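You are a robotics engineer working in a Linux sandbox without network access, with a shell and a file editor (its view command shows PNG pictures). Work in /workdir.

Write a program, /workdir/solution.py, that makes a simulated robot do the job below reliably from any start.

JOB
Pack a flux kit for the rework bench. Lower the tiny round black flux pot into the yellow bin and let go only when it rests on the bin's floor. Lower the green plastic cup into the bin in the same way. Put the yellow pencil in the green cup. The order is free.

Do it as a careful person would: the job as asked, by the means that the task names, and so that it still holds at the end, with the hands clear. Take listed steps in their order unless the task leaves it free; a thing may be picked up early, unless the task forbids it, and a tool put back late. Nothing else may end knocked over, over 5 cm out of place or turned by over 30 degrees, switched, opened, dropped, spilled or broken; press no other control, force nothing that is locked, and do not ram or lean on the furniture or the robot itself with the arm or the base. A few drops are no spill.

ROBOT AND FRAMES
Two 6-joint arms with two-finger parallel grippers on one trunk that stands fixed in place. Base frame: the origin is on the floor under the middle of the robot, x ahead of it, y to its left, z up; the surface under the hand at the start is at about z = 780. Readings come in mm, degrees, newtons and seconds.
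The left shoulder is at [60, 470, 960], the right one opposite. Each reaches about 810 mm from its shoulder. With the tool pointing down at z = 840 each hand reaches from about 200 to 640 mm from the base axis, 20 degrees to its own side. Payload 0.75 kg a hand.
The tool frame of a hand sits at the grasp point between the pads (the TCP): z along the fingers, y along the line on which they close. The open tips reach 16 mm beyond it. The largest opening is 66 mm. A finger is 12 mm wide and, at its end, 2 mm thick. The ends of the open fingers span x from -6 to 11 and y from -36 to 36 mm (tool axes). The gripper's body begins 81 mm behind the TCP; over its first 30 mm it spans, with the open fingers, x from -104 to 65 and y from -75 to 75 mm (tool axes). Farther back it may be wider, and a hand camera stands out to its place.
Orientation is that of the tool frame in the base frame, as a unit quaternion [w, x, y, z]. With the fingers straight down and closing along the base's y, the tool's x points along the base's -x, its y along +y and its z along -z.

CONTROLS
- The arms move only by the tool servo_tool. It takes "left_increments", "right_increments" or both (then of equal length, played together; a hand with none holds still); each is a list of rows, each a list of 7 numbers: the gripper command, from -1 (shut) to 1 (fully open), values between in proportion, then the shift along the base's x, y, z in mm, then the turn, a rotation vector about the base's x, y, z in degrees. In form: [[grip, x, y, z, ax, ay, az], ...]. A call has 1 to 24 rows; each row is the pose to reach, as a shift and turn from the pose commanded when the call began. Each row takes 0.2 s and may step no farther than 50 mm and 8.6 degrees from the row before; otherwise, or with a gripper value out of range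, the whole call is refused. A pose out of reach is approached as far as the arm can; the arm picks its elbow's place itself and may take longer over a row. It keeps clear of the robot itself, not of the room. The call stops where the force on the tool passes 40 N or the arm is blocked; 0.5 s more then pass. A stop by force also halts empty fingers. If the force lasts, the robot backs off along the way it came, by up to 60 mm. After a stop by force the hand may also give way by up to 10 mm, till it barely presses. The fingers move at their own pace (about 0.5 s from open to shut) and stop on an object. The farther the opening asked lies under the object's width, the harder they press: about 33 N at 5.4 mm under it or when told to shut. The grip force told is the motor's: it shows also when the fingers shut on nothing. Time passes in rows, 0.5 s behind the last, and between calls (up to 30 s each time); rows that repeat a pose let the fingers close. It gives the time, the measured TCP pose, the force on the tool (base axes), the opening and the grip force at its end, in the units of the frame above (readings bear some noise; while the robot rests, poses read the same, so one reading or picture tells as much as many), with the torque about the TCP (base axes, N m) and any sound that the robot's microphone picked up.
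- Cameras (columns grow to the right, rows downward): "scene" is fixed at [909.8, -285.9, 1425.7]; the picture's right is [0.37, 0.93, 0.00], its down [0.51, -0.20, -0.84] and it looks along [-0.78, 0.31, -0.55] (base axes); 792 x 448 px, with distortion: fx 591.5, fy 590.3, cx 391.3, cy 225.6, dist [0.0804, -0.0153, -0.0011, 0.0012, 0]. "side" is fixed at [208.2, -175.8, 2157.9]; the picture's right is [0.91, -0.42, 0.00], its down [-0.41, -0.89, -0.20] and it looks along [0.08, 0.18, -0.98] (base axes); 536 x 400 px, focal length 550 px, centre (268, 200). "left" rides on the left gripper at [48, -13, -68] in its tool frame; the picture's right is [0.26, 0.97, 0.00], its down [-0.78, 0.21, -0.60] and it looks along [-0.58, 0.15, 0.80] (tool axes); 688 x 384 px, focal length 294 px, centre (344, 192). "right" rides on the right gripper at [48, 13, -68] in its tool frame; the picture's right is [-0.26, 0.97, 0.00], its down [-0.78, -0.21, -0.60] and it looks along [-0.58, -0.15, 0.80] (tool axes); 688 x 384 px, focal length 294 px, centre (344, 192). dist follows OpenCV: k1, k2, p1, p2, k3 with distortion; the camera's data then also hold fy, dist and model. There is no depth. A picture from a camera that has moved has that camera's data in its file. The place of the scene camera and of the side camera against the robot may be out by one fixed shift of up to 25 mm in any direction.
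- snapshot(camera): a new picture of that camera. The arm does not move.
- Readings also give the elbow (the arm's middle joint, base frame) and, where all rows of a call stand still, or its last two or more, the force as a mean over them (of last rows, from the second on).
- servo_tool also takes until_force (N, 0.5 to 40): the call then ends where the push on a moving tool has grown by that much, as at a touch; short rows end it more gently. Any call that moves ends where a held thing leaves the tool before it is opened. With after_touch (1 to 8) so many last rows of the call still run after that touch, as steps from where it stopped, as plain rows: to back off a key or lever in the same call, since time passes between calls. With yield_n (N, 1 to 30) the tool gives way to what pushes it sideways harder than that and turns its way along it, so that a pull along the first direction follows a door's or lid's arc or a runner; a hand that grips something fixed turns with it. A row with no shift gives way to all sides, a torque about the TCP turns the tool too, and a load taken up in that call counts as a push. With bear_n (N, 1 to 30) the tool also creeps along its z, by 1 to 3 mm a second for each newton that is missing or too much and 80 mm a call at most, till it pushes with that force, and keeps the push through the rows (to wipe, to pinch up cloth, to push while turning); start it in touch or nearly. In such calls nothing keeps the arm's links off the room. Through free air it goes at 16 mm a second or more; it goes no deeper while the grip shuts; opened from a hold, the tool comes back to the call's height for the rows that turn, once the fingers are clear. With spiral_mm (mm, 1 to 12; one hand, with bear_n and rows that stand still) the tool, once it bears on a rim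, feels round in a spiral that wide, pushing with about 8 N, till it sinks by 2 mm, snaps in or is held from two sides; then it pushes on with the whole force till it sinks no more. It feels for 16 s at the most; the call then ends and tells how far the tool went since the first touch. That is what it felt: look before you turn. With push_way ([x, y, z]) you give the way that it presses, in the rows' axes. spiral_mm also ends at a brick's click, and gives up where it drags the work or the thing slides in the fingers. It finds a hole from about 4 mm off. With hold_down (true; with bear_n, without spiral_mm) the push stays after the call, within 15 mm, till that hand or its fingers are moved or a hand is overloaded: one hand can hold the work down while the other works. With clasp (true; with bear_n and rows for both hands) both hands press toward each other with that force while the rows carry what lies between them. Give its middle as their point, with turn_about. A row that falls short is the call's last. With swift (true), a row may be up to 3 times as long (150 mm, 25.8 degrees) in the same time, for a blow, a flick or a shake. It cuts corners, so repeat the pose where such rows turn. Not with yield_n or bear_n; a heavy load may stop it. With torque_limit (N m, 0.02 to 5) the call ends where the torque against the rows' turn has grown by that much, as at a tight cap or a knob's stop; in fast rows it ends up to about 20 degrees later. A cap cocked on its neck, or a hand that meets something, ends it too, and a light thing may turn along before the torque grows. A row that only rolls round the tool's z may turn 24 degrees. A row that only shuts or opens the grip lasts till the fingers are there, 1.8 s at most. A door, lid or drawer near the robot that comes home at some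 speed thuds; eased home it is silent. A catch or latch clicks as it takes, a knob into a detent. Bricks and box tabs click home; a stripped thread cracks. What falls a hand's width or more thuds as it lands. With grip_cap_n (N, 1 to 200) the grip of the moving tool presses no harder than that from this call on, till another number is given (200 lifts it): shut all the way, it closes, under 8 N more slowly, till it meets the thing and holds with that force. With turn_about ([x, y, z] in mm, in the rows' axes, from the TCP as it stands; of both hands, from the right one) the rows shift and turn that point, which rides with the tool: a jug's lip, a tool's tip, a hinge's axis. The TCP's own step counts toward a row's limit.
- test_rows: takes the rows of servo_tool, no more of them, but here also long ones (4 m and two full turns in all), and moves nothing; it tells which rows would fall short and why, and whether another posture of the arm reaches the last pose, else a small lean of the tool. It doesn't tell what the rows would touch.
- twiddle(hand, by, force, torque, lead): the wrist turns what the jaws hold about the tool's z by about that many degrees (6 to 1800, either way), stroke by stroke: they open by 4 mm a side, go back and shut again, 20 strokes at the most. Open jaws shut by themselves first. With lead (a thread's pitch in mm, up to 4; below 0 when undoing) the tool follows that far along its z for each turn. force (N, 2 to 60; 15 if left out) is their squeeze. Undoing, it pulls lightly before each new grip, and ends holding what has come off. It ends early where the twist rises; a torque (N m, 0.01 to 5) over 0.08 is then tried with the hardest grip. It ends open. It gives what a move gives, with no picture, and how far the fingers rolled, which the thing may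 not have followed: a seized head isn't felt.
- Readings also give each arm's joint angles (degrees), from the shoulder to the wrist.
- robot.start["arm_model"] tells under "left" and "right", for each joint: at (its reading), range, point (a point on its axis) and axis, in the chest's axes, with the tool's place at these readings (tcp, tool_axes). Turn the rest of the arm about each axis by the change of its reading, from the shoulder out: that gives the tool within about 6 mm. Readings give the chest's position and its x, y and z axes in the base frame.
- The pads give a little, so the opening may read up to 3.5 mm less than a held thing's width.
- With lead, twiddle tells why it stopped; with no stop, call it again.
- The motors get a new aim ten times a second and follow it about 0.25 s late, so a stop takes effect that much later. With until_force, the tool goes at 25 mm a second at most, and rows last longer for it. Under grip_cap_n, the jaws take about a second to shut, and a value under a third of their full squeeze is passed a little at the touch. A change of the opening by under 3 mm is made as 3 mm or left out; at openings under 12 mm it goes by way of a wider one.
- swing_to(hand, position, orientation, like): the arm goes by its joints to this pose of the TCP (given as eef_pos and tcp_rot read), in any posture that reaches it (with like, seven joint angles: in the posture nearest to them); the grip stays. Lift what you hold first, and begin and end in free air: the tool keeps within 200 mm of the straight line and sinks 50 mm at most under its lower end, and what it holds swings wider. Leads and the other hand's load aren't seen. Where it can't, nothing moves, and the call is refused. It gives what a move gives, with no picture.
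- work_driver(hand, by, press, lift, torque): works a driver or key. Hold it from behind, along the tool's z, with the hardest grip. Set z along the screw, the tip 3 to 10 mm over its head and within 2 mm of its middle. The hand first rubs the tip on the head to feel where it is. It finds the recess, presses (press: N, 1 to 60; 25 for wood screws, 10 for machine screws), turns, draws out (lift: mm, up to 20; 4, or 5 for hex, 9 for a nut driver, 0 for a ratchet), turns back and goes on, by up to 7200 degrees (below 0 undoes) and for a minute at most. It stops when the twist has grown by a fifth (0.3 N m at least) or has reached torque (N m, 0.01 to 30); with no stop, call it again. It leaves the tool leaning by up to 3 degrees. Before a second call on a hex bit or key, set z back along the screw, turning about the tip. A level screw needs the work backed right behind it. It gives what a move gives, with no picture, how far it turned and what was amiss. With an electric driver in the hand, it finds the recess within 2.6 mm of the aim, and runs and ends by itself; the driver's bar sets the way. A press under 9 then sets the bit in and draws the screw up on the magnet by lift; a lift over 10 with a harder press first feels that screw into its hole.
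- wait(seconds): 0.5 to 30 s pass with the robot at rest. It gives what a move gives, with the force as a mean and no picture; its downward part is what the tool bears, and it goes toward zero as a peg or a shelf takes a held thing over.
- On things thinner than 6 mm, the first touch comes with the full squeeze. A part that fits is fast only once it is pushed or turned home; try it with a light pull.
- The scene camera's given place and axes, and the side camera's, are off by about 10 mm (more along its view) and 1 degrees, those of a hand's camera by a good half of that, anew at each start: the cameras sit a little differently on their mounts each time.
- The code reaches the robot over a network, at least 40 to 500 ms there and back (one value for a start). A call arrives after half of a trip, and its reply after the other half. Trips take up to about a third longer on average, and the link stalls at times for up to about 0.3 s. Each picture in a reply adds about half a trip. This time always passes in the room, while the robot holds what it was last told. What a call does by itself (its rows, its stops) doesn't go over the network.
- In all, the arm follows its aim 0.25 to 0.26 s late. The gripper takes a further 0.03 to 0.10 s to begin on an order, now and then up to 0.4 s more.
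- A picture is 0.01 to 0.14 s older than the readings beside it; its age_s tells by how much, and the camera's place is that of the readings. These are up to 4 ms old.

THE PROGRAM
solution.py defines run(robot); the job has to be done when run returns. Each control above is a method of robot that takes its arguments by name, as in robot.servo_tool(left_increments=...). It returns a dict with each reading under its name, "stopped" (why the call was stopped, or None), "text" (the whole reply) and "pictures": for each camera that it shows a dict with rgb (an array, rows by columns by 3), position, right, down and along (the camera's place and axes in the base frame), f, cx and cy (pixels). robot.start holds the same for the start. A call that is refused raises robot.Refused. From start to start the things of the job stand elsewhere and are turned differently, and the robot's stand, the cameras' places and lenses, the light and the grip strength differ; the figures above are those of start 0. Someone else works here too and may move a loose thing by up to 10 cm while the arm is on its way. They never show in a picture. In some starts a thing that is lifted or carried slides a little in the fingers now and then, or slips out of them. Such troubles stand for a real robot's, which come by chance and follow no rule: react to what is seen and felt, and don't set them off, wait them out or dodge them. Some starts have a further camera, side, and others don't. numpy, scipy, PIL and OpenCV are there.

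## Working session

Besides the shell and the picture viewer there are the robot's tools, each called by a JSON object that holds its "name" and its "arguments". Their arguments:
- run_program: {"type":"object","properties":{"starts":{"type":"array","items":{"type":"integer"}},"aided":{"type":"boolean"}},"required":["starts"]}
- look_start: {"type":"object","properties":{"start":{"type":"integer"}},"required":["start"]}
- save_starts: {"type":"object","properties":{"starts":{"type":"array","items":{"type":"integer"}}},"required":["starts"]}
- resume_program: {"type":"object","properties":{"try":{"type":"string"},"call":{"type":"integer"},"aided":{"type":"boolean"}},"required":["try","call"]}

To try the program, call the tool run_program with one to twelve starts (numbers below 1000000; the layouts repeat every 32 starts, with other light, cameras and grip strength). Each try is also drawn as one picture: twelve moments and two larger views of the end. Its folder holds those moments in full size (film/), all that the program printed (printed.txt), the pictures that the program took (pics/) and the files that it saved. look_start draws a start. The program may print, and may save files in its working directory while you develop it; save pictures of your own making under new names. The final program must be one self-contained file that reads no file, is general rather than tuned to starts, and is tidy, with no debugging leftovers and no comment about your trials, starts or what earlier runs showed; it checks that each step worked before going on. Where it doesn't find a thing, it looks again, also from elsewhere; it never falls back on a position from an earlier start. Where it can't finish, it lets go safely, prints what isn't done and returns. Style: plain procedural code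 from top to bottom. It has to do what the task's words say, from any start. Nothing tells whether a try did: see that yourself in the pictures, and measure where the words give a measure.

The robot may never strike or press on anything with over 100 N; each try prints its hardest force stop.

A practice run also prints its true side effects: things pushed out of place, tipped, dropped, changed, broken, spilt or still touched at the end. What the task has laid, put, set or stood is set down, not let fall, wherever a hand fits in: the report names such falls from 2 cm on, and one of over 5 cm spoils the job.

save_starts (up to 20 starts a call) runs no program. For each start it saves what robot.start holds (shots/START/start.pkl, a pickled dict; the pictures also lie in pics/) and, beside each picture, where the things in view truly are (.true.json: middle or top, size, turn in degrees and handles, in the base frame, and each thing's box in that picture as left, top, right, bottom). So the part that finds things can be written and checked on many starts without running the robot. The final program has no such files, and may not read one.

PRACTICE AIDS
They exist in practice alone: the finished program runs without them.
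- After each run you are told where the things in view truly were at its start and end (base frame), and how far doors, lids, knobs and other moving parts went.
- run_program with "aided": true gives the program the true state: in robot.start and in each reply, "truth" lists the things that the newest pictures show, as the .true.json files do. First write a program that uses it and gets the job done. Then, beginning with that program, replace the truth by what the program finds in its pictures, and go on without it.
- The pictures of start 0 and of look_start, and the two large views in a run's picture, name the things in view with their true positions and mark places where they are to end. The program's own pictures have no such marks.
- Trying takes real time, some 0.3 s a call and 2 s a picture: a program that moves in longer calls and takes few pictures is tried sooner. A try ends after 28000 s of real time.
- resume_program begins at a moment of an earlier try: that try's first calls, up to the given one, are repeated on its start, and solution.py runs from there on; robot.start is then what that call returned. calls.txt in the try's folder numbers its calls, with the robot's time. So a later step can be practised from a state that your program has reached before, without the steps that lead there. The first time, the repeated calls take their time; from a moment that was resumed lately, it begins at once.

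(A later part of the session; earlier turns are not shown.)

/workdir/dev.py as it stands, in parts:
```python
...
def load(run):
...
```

```bash
cd /workdir && cat src/d_plan.py src/e_move.py && cat devtail.py dev.py && tail -30 solution.py
```

```text
# ---------------------------------------------------------------- choosing poses

SAFE = TABLE + 160        # whatever stays above this clears all things on the near part of the table
POT_OPEN, PENCIL_OPEN, CUP_OPEN = 46.0, 34.0, 36.0      # finger gaps for going round each thing
PAD_X = 3.2               # middle of the pads along the tool's x
# Boxes of the gripper's body in the tool frame: rail, its top plate, motor, camera housing and its lower corner.
BODY = [(-17, 17, -75, 75, -97, -70), (-30, 30, -35, 35, -97, -90), (-40, 12, -16, 16, -130, -84),
        (-113, -62, -22, 22, -137, -113), (-108, -92, -22, 22, -113, -94)]


def hand_points(hand, gap):
    """Points on the fingers, and points on the rest of the hand, in the tool frame."""
    body = [np.array(list(itertools.product(*(np.linspace(a, b, int((b - a) / 30) + 2)
                                              for a, b in np.reshape(box, (3, 2)))))) for box in BODY]
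    ball = unit(np.array([p for p in itertools.product((-1.0, 0, 1), repeat=3) if any(p)]))
    body.append([53, 14 if hand == "right" else -14, -77] + 14 * ball)
    body += [circle(42, z, 10) for z in (-130, -170, -210, -240)]
    return np.vstack([finger_corners(gap, side) for side in (-1, 1)]), np.vstack(body)


def beside_or_above(sideways, upward):
    """Distance from an upright prism, given the distances from its outline and from its top."""
    return np.hypot(np.maximum(sideways, 0), np.maximum(upward, 0)) + np.minimum(np.maximum(sideways, upward), 0)


def clearance(points, into=None, around=()):
    """Distance of points from the robot's stand and from the things that they are to go around or into.
    All of these count as solid from their top down, so the way straight up from a clear point is clear too."""
    x, y, z = np.moveaxis(points, -1, 0)
    gaps = [beside_or_above(x - 195, z - 840), beside_or_above(np.hypot(x - 60, abs(y) - 470) - 100, z - 1020)]
    for name in {into, *around} & set(world):
        u, v, w = np.moveaxis(local(points, world[name]), -1, 0)
        if name == "bin":
            sideways = (np.minimum.reduce([70 - abs(u), v + 112, 100 - v]) if name == into
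                        else beside_or_above(abs(u) - 75, abs(v) - 118))
            gaps.append(beside_or_above(sideways, w - 125))
        elif name == "cup":
            inner = np.interp(w, [0, CUP_HEIGHT], [CUP_FOOT, CUP_TOP]) - 2
            gaps.append(beside_or_above(inner - np.hypot(u, v) if name == into else np.hypot(u, v) - CUP_TOP,
                                        w - CUP_HEIGHT))
        else:
            gaps.append(beside_or_above(np.hypot(u, v) - POT_RADIUS, w - POT_HEIGHT))
    return np.minimum.reduce(gaps)


def clutter_clearance(points):
    cells = ((points[..., :2] - MAP[0]) / 4)[..., ::-1]
    return np.minimum.reduce([beside_or_above(sample(image, cells), points[..., 2] - top)
                              for top, image in state["clutter"]])


def raised(rotations, positions, points):
    """Poses lifted as far as needed for the given tool-frame points to stay above the safe height."""
    lowest = positions[..., 2] + (rotations[..., 2, :] @ points.T).min(-1)
    return positions + np.maximum(SAFE - lowest, 0)[..., None] * UP


def within_reach(hand, rotations, positions):
    """Poses drawn in towards the shoulder, at the same height, where the arm would be nearly straight."""
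    arm = arms[hand]
    wrist = positions - arm["hand"] * rotations[..., 2] - arm["shoulder"]
    most = np.sqrt(np.maximum((arm["upper"] + arm["fore"] - 10) ** 2 - wrist[..., 2:] ** 2, 0))
    level = wrist * [1, 1, 0]
    return positions - unit(level) * np.maximum(np.linalg.norm(level, axis=-1, keepdims=True) - most, 0)


def rate_poses(hand, rotations, positions, gap, load=NOTHING, carried=NOTHING, wanted=18.0, **obstacles):
    """Scores poses by their clearance, up to the wanted one, and by the arm's room to its limits.
    Poses that touch something, or that the arm can't reach from above, score minus infinity."""
    fingers, body = hand_points(hand, gap)
    points = np.vstack([body, fingers, load])
    above = raised(rotations, positions, np.vstack([points, carried]))
    drawn_in = within_reach(hand, rotations, above)
    room = np.minimum(inverse(hand, rotations, positions)[1],
                      inverse(hand, rotations, drawn_in)[1] + 5 - 0.2 * np.linalg.norm(above - drawn_in, axis=1))
    scores = np.full(len(room), -np.inf)
    fit = np.flatnonzero(room > 5)
    for some in np.array_split(fit, len(fit) // 1000 + 1):
        spots = positions[some, None] + points @ np.swapaxes(rotations[some], 1, 2)
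        free = np.minimum(clearance(spots, **obstacles).min(1), 2 * (spots[:, :len(body), 2].min(1) - TABLE - 4))
        scores[some] = np.where(free > 0.2 * wanted, 20 * np.minimum(free / wanted, 1) + 0.01 * free
                                + 0.5 * np.minimum(room[some], 14) + 0.02 * room[some], -np.inf)
        if "into" not in obstacles:
            scores[some] += 0.8 * np.minimum(clutter_clearance(spots).min(1) - 14, 0)
    return scores


def combinations(*ranges):
    return [axis.ravel() for axis in np.meshgrid(*ranges, indexing="ij")]


def best_of(hand, rotations, positions, scores):
    """The best of the scored poses as (score, rotation, position), leaving out those that proved to be blocked."""
    for blocked_hand, rotation, position in state["blocked"]:
        alike = (np.linalg.norm(positions - position, axis=1) < 25) & ((rotations * rotation).sum((1, 2)) > 2.9)
        scores = np.where(alike & (blocked_hand == hand), -np.inf, scores)
    best = scores.argmax()
    return scores[best], rotations[best], positions[best]


def pinch_point(rotations, height, tip_gap):
    """The point on the pads' middle line that is at a height over the table when the tips are tip_gap over it."""
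    up = rotations[..., 2, :]
    corner = np.minimum(up[..., 0] * FINGER[0, 1], up[..., 0] * FINGER[0, 2]) + up[..., 2] * FINGER[0, 0]
    depth = (corner + height - tip_gap - up[..., 0] * PAD_X) / up[..., 2]
    return np.stack([np.full(depth.shape, PAD_X), np.zeros(depth.shape), depth], -1)


def tcp_for(rotations, point, target):
    """Where the TCP has to be for a point of the tool frame to lie on a target."""
    return target - np.einsum("...ij,...j->...i", rotations, np.broadcast_to(point, rotations.shape[:-1]))


def in_bin(name):
    return name in world and all(abs(local(world[name][:3], world["bin"])[:2]) < (70, 112))


def free_spots(least_x):
    """Spots of the table to put something down on for a while, no nearer to its edge than the thing has stood."""
    x, y = combinations(np.arange(least_x, 560, 20.0), np.arange(-440, 441, 20.0))
    spots = np.c_[x, y, np.full(len(x), TABLE)]
    return spots[np.minimum(clearance(spots, around=("bin", "cup", "pot")), clutter_clearance(spots)) > 55]


def pot_pinch(yaw, pitch, feet):
    rotations = facing(yaw, pitch)
    return rotations, tcp_for(rotations, pinch_point(rotations, 10, 2), feet + 10 * UP)


def plan_pot_pick(hand, pitch):
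    poses = pot_pinch(np.arange(0, 360, 5), pitch, world["pot"][:3])
    obstacles = {"into": "bin", "around": ("cup",)} if in_bin("pot") else {"around": ("bin", "cup")}
    return best_of(hand, *poses, rate_poses(hand, *poses, POT_OPEN, **obstacles))


def plan_pot_set(hand, pitch):
    """Where to set the pot down in the bin: away from where the cup will best go."""
    yaw, u, v = combinations(np.arange(0, 360, 10), np.arange(-48, 49, 4.0), np.arange(-36, 25, 10.0))
    feet = placed(np.c_[u, v, np.full(len(u), BIN_FLOOR - TABLE)], world["bin"])
    poses = pot_pinch(world["bin"][3] + yaw, pitch, feet)
    scores = rate_poses(hand, *poses, POT_OPEN, into="bin", around=("cup",) * in_bin("cup"))
    return best_of(hand, *poses, scores + 0.01 * (np.linalg.norm(feet - arms["left"]["shoulder"], axis=1) - 650))


def pencil_pinch(way, pitch, spots):
    """Poses with the tips on the table at spots under the pencil, the hand leaning back from the given way."""
    rotations = facing(way + 180 * (pitch > 0), pitch)
    corner = np.stack(np.broadcast_arrays(np.interp(pitch, [-15, 15], FINGER[0, [2, 1]]), 0, FINGER[0, 0]), -1)
    return rotations, tcp_for(rotations, corner, spots)


def plan_pencil_pick(hand):
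    """A grip near one end with the hand leaning along the pencil, so that it can be stood nearly upright.
    The more the hand leans, and the nearer the end it holds, the deeper the pencil reaches into the cup."""
    by_point, pitch = combinations([0, 1], [-50, -45, -40, 35, 40])
    way = world["pencil"][3] + 180 * by_point
    spots = world["pencil"][:3] - heading(way) * (PENCIL_LENGTH / 2 - 10 - 2 * by_point)[:, None]
    poses = pencil_pinch(way, pitch, spots)
    scores = rate_poses(hand, *poses, PENCIL_OPEN, wanted=14, around=("bin", "cup"))
    return best_of(hand, *poses, scores + 0.4 * (abs(pitch) - 50) - 3 * by_point)


def plan_pencil_move(hand):
    """Poses to take the pencil by its middle and to lay it where the leaning grip has room."""
    spots = free_spots(min(place[0] for place in world.values()) + 40)
    ways, spot = combinations(np.arange(0, 360, 20), np.argsort(np.linalg.norm(spots - world["pencil"][:3], axis=1))[:60])
    spots = spots[spot]
    later = rate_poses(hand, *pencil_pinch(ways, -50, spots - 32 * heading(ways)), PENCIL_OPEN, wanted=18,
                       around=("bin", "cup")) - 0.01 * np.linalg.norm(spots - world["pencil"][:3], axis=1)
    plans = []
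    for flip, pitch in itertools.product((0, 180), (0, -15, -30)):
        takes = pencil_pinch(world["pencil"][3:] + flip, pitch, world["pencil"][:3])
        lays = pencil_pinch(ways + flip, pitch, spots)
        take = best_of(hand, *takes, rate_poses(hand, *takes, PENCIL_OPEN, wanted=14, around=("bin", "cup")))
        lay = best_of(hand, *lays, (rate_poses(hand, *lays, PENCIL_OPEN, around=("bin", "cup")) + later) / 2)
        plans.append((min(take[0], lay[0]) + 0.05 * pitch, take[1:], lay[1:]))
    return max(plans, key=lambda plan: plan[0])


def pencil_load(ends):
    return np.vstack([end + circle(PENCIL_RADIUS, 0, 6) for end in ends])


def plan_pencil_set(hand, ends):
    """A pose that stands the pencil, whose ends are given in the tool frame, as deep in the cup as the fingers fit."""
    yaw, lean, aside, drop = combinations(np.arange(0, 360, 15), [12, 16, 20, 24, 28], [10, 14, 18, 22],
                                          np.arange(2, 30, 3.0))
    span = ends[1] - ends[0]
    side = np.sign(-span[0])
    rotations = facing(yaw, np.degrees(np.arctan2(-span[0], span[2])) - side * lean)
    ahead = side * (np.linalg.norm(span) * np.sin(np.radians(lean)) - aside)
    spots = world["cup"][:3] + heading(yaw) * ahead[:, None] + (CUP_FLOOR + drop)[:, None] * UP
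    positions = tcp_for(rotations, ends[1], spots)
    scores = rate_poses(hand, rotations, positions, 14, pencil_load(ends), wanted=6, into="cup",
                        around=("bin",) * (not in_bin("cup")))
    return best_of(hand, rotations, positions, scores - 0.8 * drop)


def rim_pinch(yaw, pitch, side, feet):
    """Poses that pinch the wall of a cup standing at the given feet, square to the wall and just under its rim."""
    slope = np.degrees(np.arctan2(CUP_TOP - CUP_FOOT, CUP_HEIGHT))
    rotations = turn("z", yaw) @ turn("x", -side * slope) @ facing(0, pitch)
    spots = feet + heading(yaw + 90) * side * (CUP_TOP - 2) + (CUP_HEIGHT - 10) * UP
    return rotations, tcp_for(rotations, pinch_point(rotations, 12, 0), spots)


def cup_load(pitch, side):
    rotation, position = rim_pinch(0.0, pitch, side, np.zeros(3))
    return (SHAPES["cup"][0] - position) @ rotation


def plan_cup_pick(hand, pitch, side):
    poses = rim_pinch(np.arange(0, 360, 10), pitch, side, world["cup"][:3])
    obstacles = {"into": "bin"} if in_bin("cup") else {"around": ("bin",)}
    return best_of(hand, *poses, rate_poses(hand, *poses, CUP_OPEN, carried=cup_load(pitch, side), **obstacles))


def plan_cup_set(hand, pitch, side):
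    yaw, u, v = combinations(np.arange(0, 360, 15), np.arange(-20, 21, 10.0), np.arange(-60, 51, 10.0))
    feet = placed(np.c_[u, v, np.full(len(u), BIN_FLOOR - TABLE)], world["bin"])
    poses = rim_pinch(yaw, pitch, side, feet)
    scores = rate_poses(hand, *poses, 26, cup_load(pitch, side), wanted=24, into="bin", around=("pot",) * in_bin("pot"))
    if in_bin("pot"):
        scores[np.linalg.norm(feet - world["pot"][:3], axis=1) < CUP_FOOT + POT_RADIUS] = -np.inf
    return best_of(hand, *poses, scores)


def plan_cup_move(hand, pitch, side):
    """Where to stand the cup on the table so that the other hand can take it from there."""
    spots = free_spots(min(place[0] for place in world.values()) + 20)
    far = np.linalg.norm(spots - arms[other_hand(hand)]["shoulder"], axis=1)
    yaw, spot = combinations(np.arange(0, 360, 30), np.argsort(far)[:200])
    poses = rim_pinch(yaw, pitch, side, spots[spot])
    scores = rate_poses(hand, *poses, CUP_OPEN, cup_load(pitch, side), wanted=28, around=("bin",))
    return best_of(hand, *poses, scores - 0.1 * np.maximum(far[spot] - 540, 0))


def plan_look(hand, target, number):
    """A pose from which the hand's camera sees a spot from above; each further number comes from another side."""
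    yaw, pitch = combinations(np.arange(0, 360, 15), [-30, -15, 0, 15])
    rotations = facing(yaw, pitch)
    camera = np.array([48.0, 13 if hand == "right" else -13, -68])
    sight = rotations @ unit(np.array([-0.3, -0.008 * camera[1], 1.0]))
    eyes = target - sight * ((SAFE + 110 + 25 * (number % 3) - target[2]) / -sight[:, 2])[:, None]
    positions = tcp_for(rotations, camera, eyes)
    scores = rate_poses(hand, rotations, positions, MAX_GAP, around=("bin", "cup")) - 25 * (1 + sight[:, 2])
    if "bin" in world and (abs(local(target, world["bin"])[:2]) > (75, 118)).any():
        ray = target - sight[:, None] * np.linspace(25, 160, 10)[:, None]
        scores += 0.5 * np.minimum(clearance(ray, around=("bin",)).min(1) - 25, 0)
    for view in views[len(views) - number:]:
        scores -= 8 * np.maximum(rotations[:, :2, 0] @ view["tool"][0][:2, 0], 0)
    return best_of(hand, rotations, positions, scores)


# ---------------------------------------------------------------- moving

def grip_for(gap):
    return float(np.clip(2 * gap / MAX_GAP - 1, -1, 1))


def servo(hand, rotations, positions, **options):
    """One call that leads the tool through true poses. Returns why it stopped, or None."""
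    arm = arms[hand]
    rotation, position = forward(hand, inverse(hand, rotations, positions)[0] - arm["offsets"])
    now_rotation, now_position = read_pose(hand)
    turns = Rotation.from_matrix(rotation @ now_rotation.T).as_rotvec(degrees=True)
    rows = np.c_[np.full(len(turns), arm["grip"]), position - now_position, turns]
    state["reply"] = state["robot"].servo_tool(**{hand + "_increments": np.round(rows, 3).tolist()}, **options)
    return state["reply"]["stopped"]


def path(hand, start, goal, pace=30.0):
    """Row poses on the straight line between two poses; the tool turns the way its joints allow."""
    share = np.linspace(0, 1, 121)[:, None]
    first, last = inverse(hand, *start)[0], inverse(hand, *goal)[0]
    rotations = forward(hand, first + share * (last - first))[0]
    positions = start[1] + share * (goal[1] - start[1])
    turned = Rotation.from_matrix(rotations[1:] @ np.swapaxes(rotations[:-1], 1, 2)).magnitude()
    shifted = np.linalg.norm(np.diff(positions, axis=0), axis=1)
    rows = np.r_[0, np.cumsum(np.maximum(shifted / pace, np.degrees(turned) / 5.5) + 1e-6)]
    picks = np.searchsorted(rows, np.linspace(0, rows[-1], int(np.ceil(rows[-1])) + 1)[1:] - 1e-9)
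    return rotations[picks], positions[picks]


def glide(hand, rotation, position, pace=30.0, **options):
    """Moves to a pose. Returns why it stopped, or None."""
    rotations, positions = path(hand, tool_pose(hand), (rotation, np.asarray(position, float)), pace)
    if len(positions) > 24:
        return (servo(hand, rotations[:20], positions[:20], **options)
                or glide(hand, rotation, position, pace, **options))
    return servo(hand, rotations, positions, **options)


def look(hand):
    """Takes a picture with a hand's camera once the arm has come to rest."""
    state["reply"] = state["robot"].wait(seconds=0.5)
    views.append(make_view(hand, state["robot"].snapshot(camera=hand)["pictures"][hand]))
    return views[-1]


def mirrored(hand, x, y, z, yaw, pitch, roll):
    """A pose given for the right hand, or its mirror image for the left."""
    side = 1 if hand == "right" else -1
    return facing(side * yaw, pitch, side * roll), np.array([x, side * y, z], float)


PARK = (230, -560, 1100, 0, 0, 0)
SURVEY = [(250, -380, 1050, 0, 22, 0), (420, -380, 1060, 25, 18, -15), (330, -330, 1000, 80, -8, 0),
          (470, -230, 1040, 115, 5, 10), (330, -60, 1030, 40, -18, 0), (280, -130, 1080, 0, 10, 0),
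          (400, -130, 1030, -35, 12, 12), (300, -250, 1000, -55, -15, -5), (270, -270, 1010, 10, -22, 10)]


# ---- development logging
import pickle as _pickle, time as _time
class _Spy:
    def __init__(s, robot):
        s.r=robot; s.start=robot.start; s.Refused=robot.Refused; s.log=[('start',{},robot.start)]
    def __getattr__(s,name):
        def call(**kw):
            try: out=getattr(s.r,name)(**kw)
            except s.r.Refused as e:
                s.log.append((name,kw,'REFUSED '+str(e))); raise
            s.log.append((name,kw,out)); return out
        return call
_run=run
def run(robot):
    spy=_Spy(robot); state['spy']=spy
    try: _run(spy)
    finally:
        _pickle.dump(spy.log,open('log.pkl','wb'))
        _pickle.dump({'arms':arms,'world':world,'notes':state.get('notes')},open('end.pkl','wb'))
import glob,pickle,time,sys,json
for _f in sorted(glob.glob('/workdir/src/*.py')): exec(compile(open(_f).read(),_f,'exec'))
np.set_printoptions(precision=2,suppress=True,linewidth=200)
def load_old(run):
    L=pickle.load(open(run+'/log.pkl','rb'));st=L[0][1];views.clear();world.clear()
    for h in HANDS: arms[h]=read_arm(st,h)
    for tag,d in L:
        if tag=='snap':
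            for h in HANDS:
                if h in d['pictures']:
                    state['reply']=d['reading'];views.append(make_view(h,d['pictures'][h]))
    return L
def tile(ims,cols,out='v/a.png',scale=1):
    ims=[cv2.resize(i,None,fx=scale,fy=scale,interpolation=cv2.INTER_AREA if scale<1 else cv2.INTER_CUBIC) if scale!=1 else i for i in ims]
    ims=[np.dstack([i]*3) if i.ndim==2 else i for i in ims]
    h=max(i.shape[0] for i in ims);w=max(i.shape[1] for i in ims);rows=(len(ims)+cols-1)//cols
    M=np.zeros((rows*h,cols*w,3),np.uint8)
    for k,i in enumerate(ims): M[k//cols*h:k//cols*h+i.shape[0],k%cols*w:k%cols*w+i.shape[1]]=i
    cv2.imwrite(out,M[...,::-1])
def load(run):
    L=pickle.load(open(run+'/log.pkl','rb'));st=L[0][2];views.clear();world.clear()
    for h in HANDS: arms[h]=read_arm(st,h)
    state['reply']=st
    for k,(name,kw,d) in enumerate(L):
        if isinstance(d,str): continue
        if name=='snapshot':
            if kw['camera'] in HANDS: views.append(make_view(kw['camera'],d['pictures'][kw['camera']])); views[-1]['call']=k
        elif 'left_eef_pos' in d: state['reply']=d
    return L
def truth(s):
    T={}
    for f in glob.glob(f'/workdir/shots/{int(s)%32}/pics/*.true.json'):
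        for t in json.load(open(f))['things']: T.setdefault(t['name'],t)
    return T
def loadc(s):
    cal={}
    for f in ('calA.pkl','calB.pkl'): cal.update(pickle.load(open('/workdir/'+f,'rb')))
    L=load(f'/workdir/runs/006_start{s}')
    for h in HANDS: arms[h]['offsets'],arms[h]['mount']=cal[(s,h)]
    for v in views: place_view(v)
    return L
STARTS=(0,1,2,5,6,9,12,14,16,18)
    for h in HANDS: arms[h]=read_arm(robot.start,h)
    glide('left',*mirrored('left',*PARK))
    for h in HANDS:
        for s in SURVEY:
            R,p=mirrored(h,*s)
            why=glide(h,R,p)
            if why or np.linalg.norm(tool_pose(h)[1]-p)>20: print(h,s,why,tool_pose(h)[1]-p)
            look(h)
        glide(h,*mirrored(h,*PARK))


# ---- development logging
import pickle as _pickle, time as _time
class _Spy:
    def __init__(s, robot):
        s.r=robot; s.start=robot.start; s.Refused=robot.Refused; s.log=[('start',{},robot.start)]
    def __getattr__(s,name):
        def call(**kw):
            try: out=getattr(s.r,name)(**kw)
            except s.r.Refused as e:
                s.log.append((name,kw,'REFUSED '+str(e))); raise
            s.log.append((name,kw,out)); return out
        return call
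_run=run
def run(robot):
    spy=_Spy(robot); state['spy']=spy
    try: _run(spy)
    finally:
        _pickle.dump(spy.log,open('log.pkl','wb'))
        _pickle.dump({'arms':arms,'world':world,'notes':state.get('notes')},open('end.pkl','wb'))
```

View /workdir/start0/pics/000_scene.png

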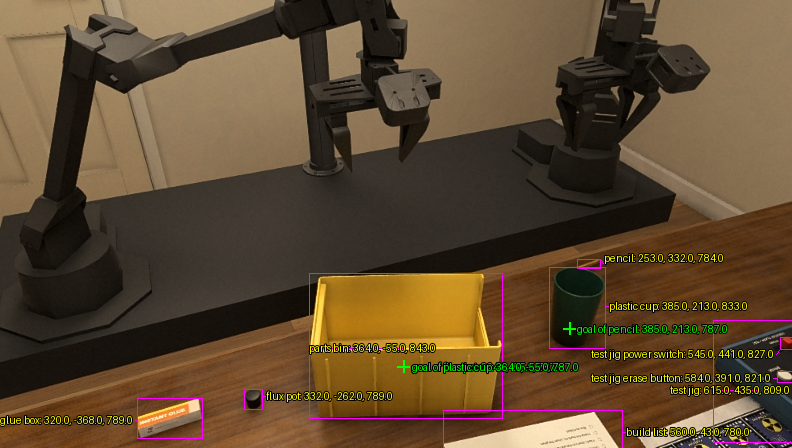

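```bash
cd /workdir && cat t14.py && cat t10.py && ls runs && cat runs/006_start0/calls.txt | head -20 && python -c "
import pickle
L=pickle.load(open('runs/006_start0/log.pkl','rb'))
for n,kw,d in L[1:4]:
    print(n, {k:(v if k!='pictures' else list(v)) for k,v in d.items()})
"; cat shots/0/pics/000_scene.true.json | head -c 2500
```

```text
from dev import *
loadc(0)
for h in HANDS: arms[h]['offsets']*=0
state['blocked']=[]
def ang(R):
    x=R@np.diag([-1.,1,-1]);return np.round(Rotation.from_matrix(x).as_euler('ZYX',degrees=True)).astype(int).tolist()
rr=lambda x: round(max(x,-1))
for s in range(20):
    T=truth(s);world.clear();t=time.time()
    state['clutter']=pickle.load(open(f'w{s}.pkl','rb'))[1] if s in STARTS else [(780,np.full((150,320),200.))]
    for n,tn in (('bin','parts bin'),('cup','plastic cup'),('pot','flux pot'),('pencil','pencil')):
        if tn in T: world[n]=np.r_[T[tn]['centre'][:2],780,T[tn]['yaw']]
    if s in STARTS: world.update(pickle.load(open(f'w{s}.pkl','rb'))[0])
    print(s,'look',[rr(plan_look(h,world[n][:3],0)[0]) for h,n in (('right','pot'),('right','bin'),('left','bin'),('left','cup'),('left','pencil'))],end=' ')
    r=[(p,plan_pot_pick('right',p),plan_pot_set('right',p)) for p in (-15,-20,-25,-30)]
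    p,a,b=max(r,key=lambda e:min(e[1][0],e[2][0])+0.1*e[0])
    spot=b[2]+b[1]@pinch_point(b[1],10,2)
    print('pot',p,rr(a[0]),rr(b[0]),local(spot,world['bin'])[:2].round(),end=' ')
    world['pot']=np.r_[spot[:2],783,0]
    a=plan_pencil_pick('left');print('| pencil',rr(a[0]),ang(a[1]),end=' ')
    if a[0]<20:
        m=plan_pencil_move('left');print('move',rr(m[0]),ang(m[1][0]),m[2][1].round(),end=' ')
    for h in HANDS:
        r=[(p,sd,plan_cup_pick(h,p,sd)[0],plan_cup_set(h,p,sd)[0]) for p in (0,-15,-30,-40) for sd in (1,-1)]
        e=max(r,key=lambda e:min(max(e[2],-1),max(e[3],-1))+0.01*max(e[3],-1));print('|',h[0],e[:2],rr(e[2]),rr(e[3]),end=' ')
    r=[(p,sd,plan_cup_pick('left',p,sd)[0],plan_cup_move('left',p,sd)) for p in (0,-15,-30) for sd in (1,-1)]
    e=max(r,key=lambda e:min(e[2],e[3][0]));print('mv',e[:2],rr(e[3][0]),e[3][2].round(),round(time.time()-t))
from dev import *
LOW,HIGH=(180,-560),(660,560)
for s in map(int,sys.argv[1:]):
    loadc(s);T=truth(s);t=time.time()
    def rep(n,tn,p):
        if p is None: print(s,n,'NONE',state['debug']);return
        world[n]=p;dy=(p[3]-T[tn]['yaw']+(180 if n=='bin' else 90))%(360 if n=='bin' else 180)-(180 if n=='bin' else 90)
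        print(s,n,p[:2]-T[tn]['centre'][:2],round(dy,1) if n in('bin','pencil') else '',state['debug'],round(time.time()-t,1))
    rep('bin','parts bin',find_vessel('bin',views,LOW,HIGH))
    rep('cup','plastic cup',find_vessel('cup',views,LOW,HIGH))
    rep('pot','flux pot',find_pot(views,LOW,HIGH))
    rep('pencil','pencil',find_pencil(views,LOW,HIGH))
002_start0
003_start0
003_start3
004_start4
005_start0
006_start0
006_start1
006_start12
006_start14
006_start16
006_start18
006_start2
006_start5
006_start6
006_start9
1 3.3 s servo_tool
2 6.6 s servo_tool
3 8.1 s wait
4 8.5 s snapshot
5 11.1 s servo_tool
6 12.5 s wait
7 13.0 s snapshot
8 16.7 s servo_tool
9 18.1 s wait
10 18.6 s snapshot
11 21.4 s servo_tool
12 22.9 s wait
13 23.3 s snapshot
14 27.5 s servo_tool
15 29.0 s wait
16 29.4 s snapshot
17 32.4 s servo_tool
18 33.9 s wait
19 34.3 s snapshot
20 37.1 s servo_tool
servo_tool {'stopped': None, 'text': "time: 3.3\nleft_eef_pos: [232.8, 558.8, 1101.1]\nleft_tcp_rot: [-0.001, 0.002, 1.0, -0.008]\nleft_contact_force: [0.8, 0.1, -5.1]\nleft_ft_torque: [0.28, -0.31, 0.02]\nleft_finger_gap: 65.9\nleft_grasp_force: 0.2\nleft_joint angles: [-27.9, -30.2, 0.0, 110.4, 0.7, 100.4, -28.0]\nleft_elbow: [-28.1, 423.1, 1249.0]\nright_eef_pos: [285.1, -52.1, 1090.0]\nright_tcp_rot: [-0.003, 0.0, 1.0, -0.006]\nright_contact_force: [2.7, 6.9, 2.9]\nright_ft_torque: [-0.16, -0.03, -0.01]\nright_finger_gap: 65.9\nright_grasp_force: 0.1\nright_joint angles: [61.6, 27.6, 0.0, 44.7, 0.1, 108.5, 61.6]\nright_elbow: [151.0, -301.0, 1198.0]\nleft joints allow a turn about the tool's z of: [140.0, -200.0]\nchest position: [-0.1, 0.0, 960.2]\nchest axes: [[1.0, 0.0, 0.0], [0.0, 1.0, 0.0], [0.0, 0.0, 1.0]]", 'time': 3.3, 'left_eef_pos': [232.8, 558.8, 1101.1], 'left_tcp_rot': [-0.001, 0.002, 1.0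, -0.008], 'left_contact_force': [0.8, 0.1, -5.1], 'left_ft_torque': [0.28, -0.31, 0.02], 'left_finger_gap': 65.9, 'left_grasp_force': 0.2, 'left_joint angles': [-27.9, -30.2, 0.0, 110.4, 0.7, 100.4, -28.0], 'left_elbow': [-28.1, 423.1, 1249.0], 'right_eef_pos': [285.1, -52.1, 1090.0], 'right_tcp_rot': [-0.003, 0.0, 1.0, -0.006], 'right_contact_force': [2.7, 6.9, 2.9], 'right_ft_torque': [-0.16, -0.03, -0.01], 'right_finger_gap': 65.9, 'right_grasp_force': 0.1, 'right_joint angles': [61.6, 27.6, 0.0, 44.7, 0.1, 108.5, 61.6], 'right_elbow': [151.0, -301.0, 1198.0], "left joints allow a turn about the tool's z of": [140.0, -200.0], 'chest position': [-0.1, 0.0, 960.2], 'chest axes': [[1.0, 0.0, 0.0], [0.0, 1.0, 0.0], [0.0, 0.0, 1.0]], 'pictures': []}
servo_tool {'stopped': None, 'text': "time: 6.6\nleft_eef_pos: [232.6, 559.4, 1101.3]\nleft_tcp_rot: [0.0, 0.001, 1.0, -0.008]\nleft_contact_force: [1.3, -0.3, -4.5]\nleft_ft_torque: [0.26, -0.31, 0.07]\nleft_finger_gap: 65.9\nleft_grasp_force: 0.0\nleft_joint angles: [-28.2, -30.2, 0.0, 110.3, 0.8, 100.4, -28.2]\nleft_elbow: [-28.1, 423.1, 1249.0]\nright_eef_pos: [250.4, -378.3, 1054.9]\nright_tcp_rot: [-0.192, 0.002, 0.981, 0.005]\nright_contact_force: [12.0, 5.1, 3.1]\nright_ft_torque: [0.15, -0.27, -0.08]\nright_finger_gap: 65.9\nright_grasp_force: 0.1\nright_joint angles: [18.6, -14.7, 0.0, 109.5, 7.8, 105.9, 19.5]\nright_elbow: [43.1, -476.0, 1265.0]\nright joints allow a turn about the tool's z of: [150.0, -190.0]\nchest position: [-0.1, 0.0, 960.2]\nchest axes: [[1.0, 0.0, 0.0], [0.0, 1.0, 0.0], [0.0, 0.0, 1.0]]", 'time': 6.6, 'left_eef_pos': [232.6, 559.4, 1101.3], 'left_tcp_rot': [0.0, 0.001, 1.0, -0.008], 'left_contact_force': [1.3, -0.3, -4.5], 'left_ft_torque': [0.26, -0.31, 0.07], 'left_finger_gap': 65.9, 'left_grasp_force':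 0.0, 'left_joint angles': [-28.2, -30.2, 0.0, 110.3, 0.8, 100.4, -28.2], 'left_elbow': [-28.1, 423.1, 1249.0], 'right_eef_pos': [250.4, -378.3, 1054.9], 'right_tcp_rot': [-0.192, 0.002, 0.981, 0.005], 'right_contact_force': [12.0, 5.1, 3.1], 'right_ft_torque': [0.15, -0.27, -0.08], 'right_finger_gap': 65.9, 'right_grasp_force': 0.1, 'right_joint angles': [18.6, -14.7, 0.0, 109.5, 7.8, 105.9, 19.5], 'right_elbow': [43.1, -476.0, 1265.0], "right joints allow a turn about the tool's z of": [150.0, -190.0], 'chest position': [-0.1, 0.0, 960.2], 'chest axes': [[1.0, 0.0, 0.0], [0.0, 1.0, 0.0], [0.0, 0.0, 1.0]], 'pictures': []}
wait {'stopped': None, 'text': 'time: 8.1\nleft_eef_pos: [232.6, 559.4, 1101.5]\nleft_tcp_rot: [0.0, 0.001, 1.0, -0.008]\nleft_contact_force: [1.6, -0.7, -4.1]\nleft_mean force: [1.47, -0.76, -4.08]\nleft_ft_torque: [0.28, -0.27, 0.06]\nleft_finger_gap: 65.9\nleft_grasp_force: 0.1\nleft_joint angles: [-28.2, -30.3, 0.0, 110.3, 0.8, 100.4, -28.2]\nleft_elbow: [-28.1, 423.1, 1249.0]\nright_eef_pos: [250.1, -380.3, 1055.0]\nright_tcp_rot: [-0.193, 0.002, 0.981, 0.007]\nright_contact_force: [11.0, 4.9, 3.3]\nright_mean force: [11.25, 4.8, 3.09]\nright_ft_torque: [-0.01, -0.35, -0.05]\nright_finger_gap: 65.9\nright_grasp_force: 0.1\nright_joint angles: [18.1, -14.8, 0.0, 109.7, 7.9, 106.1, 19.1]\nright_elbow: [42.1, -476.1, 1264.9]\nchest position: [-0.1, 0.0, 960.2]\nchest axes: [[1.0, 0.0, 0.0], [0.0, 1.0, 0.0], [0.0, 0.0, 1.0]]', 'time': 8.1, 'left_eef_pos': [232.6, 559.4, 1101.5], 'left_tcp_rot': [0.0, 0.001, 1.0, -0.008], 'left_contact_force': [1.6, -0.7, -4.1], 'left_mean force': [1.47, -0.76, -4.08], 'left_ft_torque': [0.28, -0.27, 0.06], 'left_finger_gap': 65.9, 'left_grasp_force': 0.1, 'left_joint angles': [-28.2, -30.3, 0.0, 110.3, 0.8, 100.4, -28.2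], 'left_elbow': [-28.1, 423.1, 1249.0], 'right_eef_pos': [250.1, -380.3, 1055.0], 'right_tcp_rot': [-0.193, 0.002, 0.981, 0.007], 'right_contact_force': [11.0, 4.9, 3.3], 'right_mean force': [11.25, 4.8, 3.09], 'right_ft_torque': [-0.01, -0.35, -0.05], 'right_finger_gap': 65.9, 'right_grasp_force': 0.1, 'right_joint angles': [18.1, -14.8, 0.0, 109.7, 7.9, 106.1, 19.1], 'right_elbow': [42.1, -476.1, 1264.9], 'chest position': [-0.1, 0.0, 960.2], 'chest axes': [[1.0, 0.0, 0.0], [0.0, 1.0, 0.0], [0.0, 0.0, 1.0]], 'pictures': []}
{"time_s": 0.0, "things": [{"name": "flux pot", "centre": [332.0, -262.0, 789.0], "size": [21.0, 21.0, 18.0], "yaw": -106.0, "tilt": 0, "foot_top_z": [780.0, 798.0], "box": [244, 389, 262, 409]}, {"name": "parts bin", "centre": [364.0, -55.0, 843.0], "size": [150.0, 235.0, 125.0], "yaw": 159.0, "tilt": 0, "foot_top_z": [780.0, 905.0], "handles": [[404.0, 52.0, 845.0]], "box": [309, 273, 502, 418]}, {"name": "plastic cup", "centre": [385.0, 213.0, 833.0], "size": [70.0, 68.0, 105.0], "yaw": 149.0, "tilt": 0, "foot_top_z": [780.0, 885.0], "box": [549, 267, 605, 348]}, {"name": "pencil", "centre": [253.0, 332.0, 784.0], "size": [88.0, 8.0, 7.0], "yaw": -85.0, "tilt": 0, "foot_top_z": [780.0, 787.0], "box": [577, 259, 600, 268]}, {"name": "test jig power switch", "centre": [545.0, 441.0, 827.0], "handles": [[545.0, 441.0, 828.0]], "moves": "slides", "axis": [0.0, -1.0, 0.0], "now": 0.0, "shut_open": [0.0, 12.0], "box": [780, 337, 794, 349]}, {"name": "test jig erase button", "centre": [584.0, 391.0, 821.0], "handles": [[584.0, 391.0, 824.0]], "moves": "slides", "axis": [0.0, 0.0, -1.0], "now": -0.0, "shut_open": [0.0, 2.0], "box": [777, 371, 792, 382]}, {"name": "test jig test button", "centre": [584.0, 435.0, 821.0], "handles": [[584.0, 435.0, 824.0]],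 "moves": "slides", "axis": [0.0, 0.0, -1.0], "now": -0.0, "shut_open": [0.0, 2.0]}, {"name": "build list", "centre": [560.0, 43.0, 780.0], "corners": [[632.0, 139.0, 780.0], [518.0, 155.0, 780.0], [489.0, -53.0, 780.0], [603.0, -69.0, 780.0]], "top_z": 781.0, "own_corners": [[518.0, 155.0, 780.0], [489.0, -53.0, 780.0], [603.0, -69.0, 780.0], [632.0, 139.0, 780.0]], "lies_open": 1.0, "box": [443, 410, 622, 454]}, {"name": "glue box", "centre": [320.0, -368.0, 789.0], "size": [18.0, 20.0, 75.0], "yaw": -90.0, "tilt": 90, "foot_top_z": [780.0, 798.0], "box": [137, 398, 202, 438]}, {"name": "test jig flash button", "centre": [584.0, 479.0, 821.0], "handles": [[584.0, 479.0, 824.0]], "moves": "slides", "axis": [0.0, 0.0, -1.0], "now": -0.0, "shut_open": [0.0, 2.0]}, {"name": "wristwatch", "centre": [671.0, 148.0, 802.0], "size": [58.0, 28.0, 43.0], "yaw": -90.0, "tilt": 2, "foot_top_z": [779.0, 824.0]}, {"name": "test jig", "centre": [615.0, 435.0, 809.0], "size": [150.0, 200.0, 58.0], "yaw": -90.0, "tilt": 0, "foot_top_z": [780.0, 838.0], "box": [713, 320, 805, 442]}]}
```

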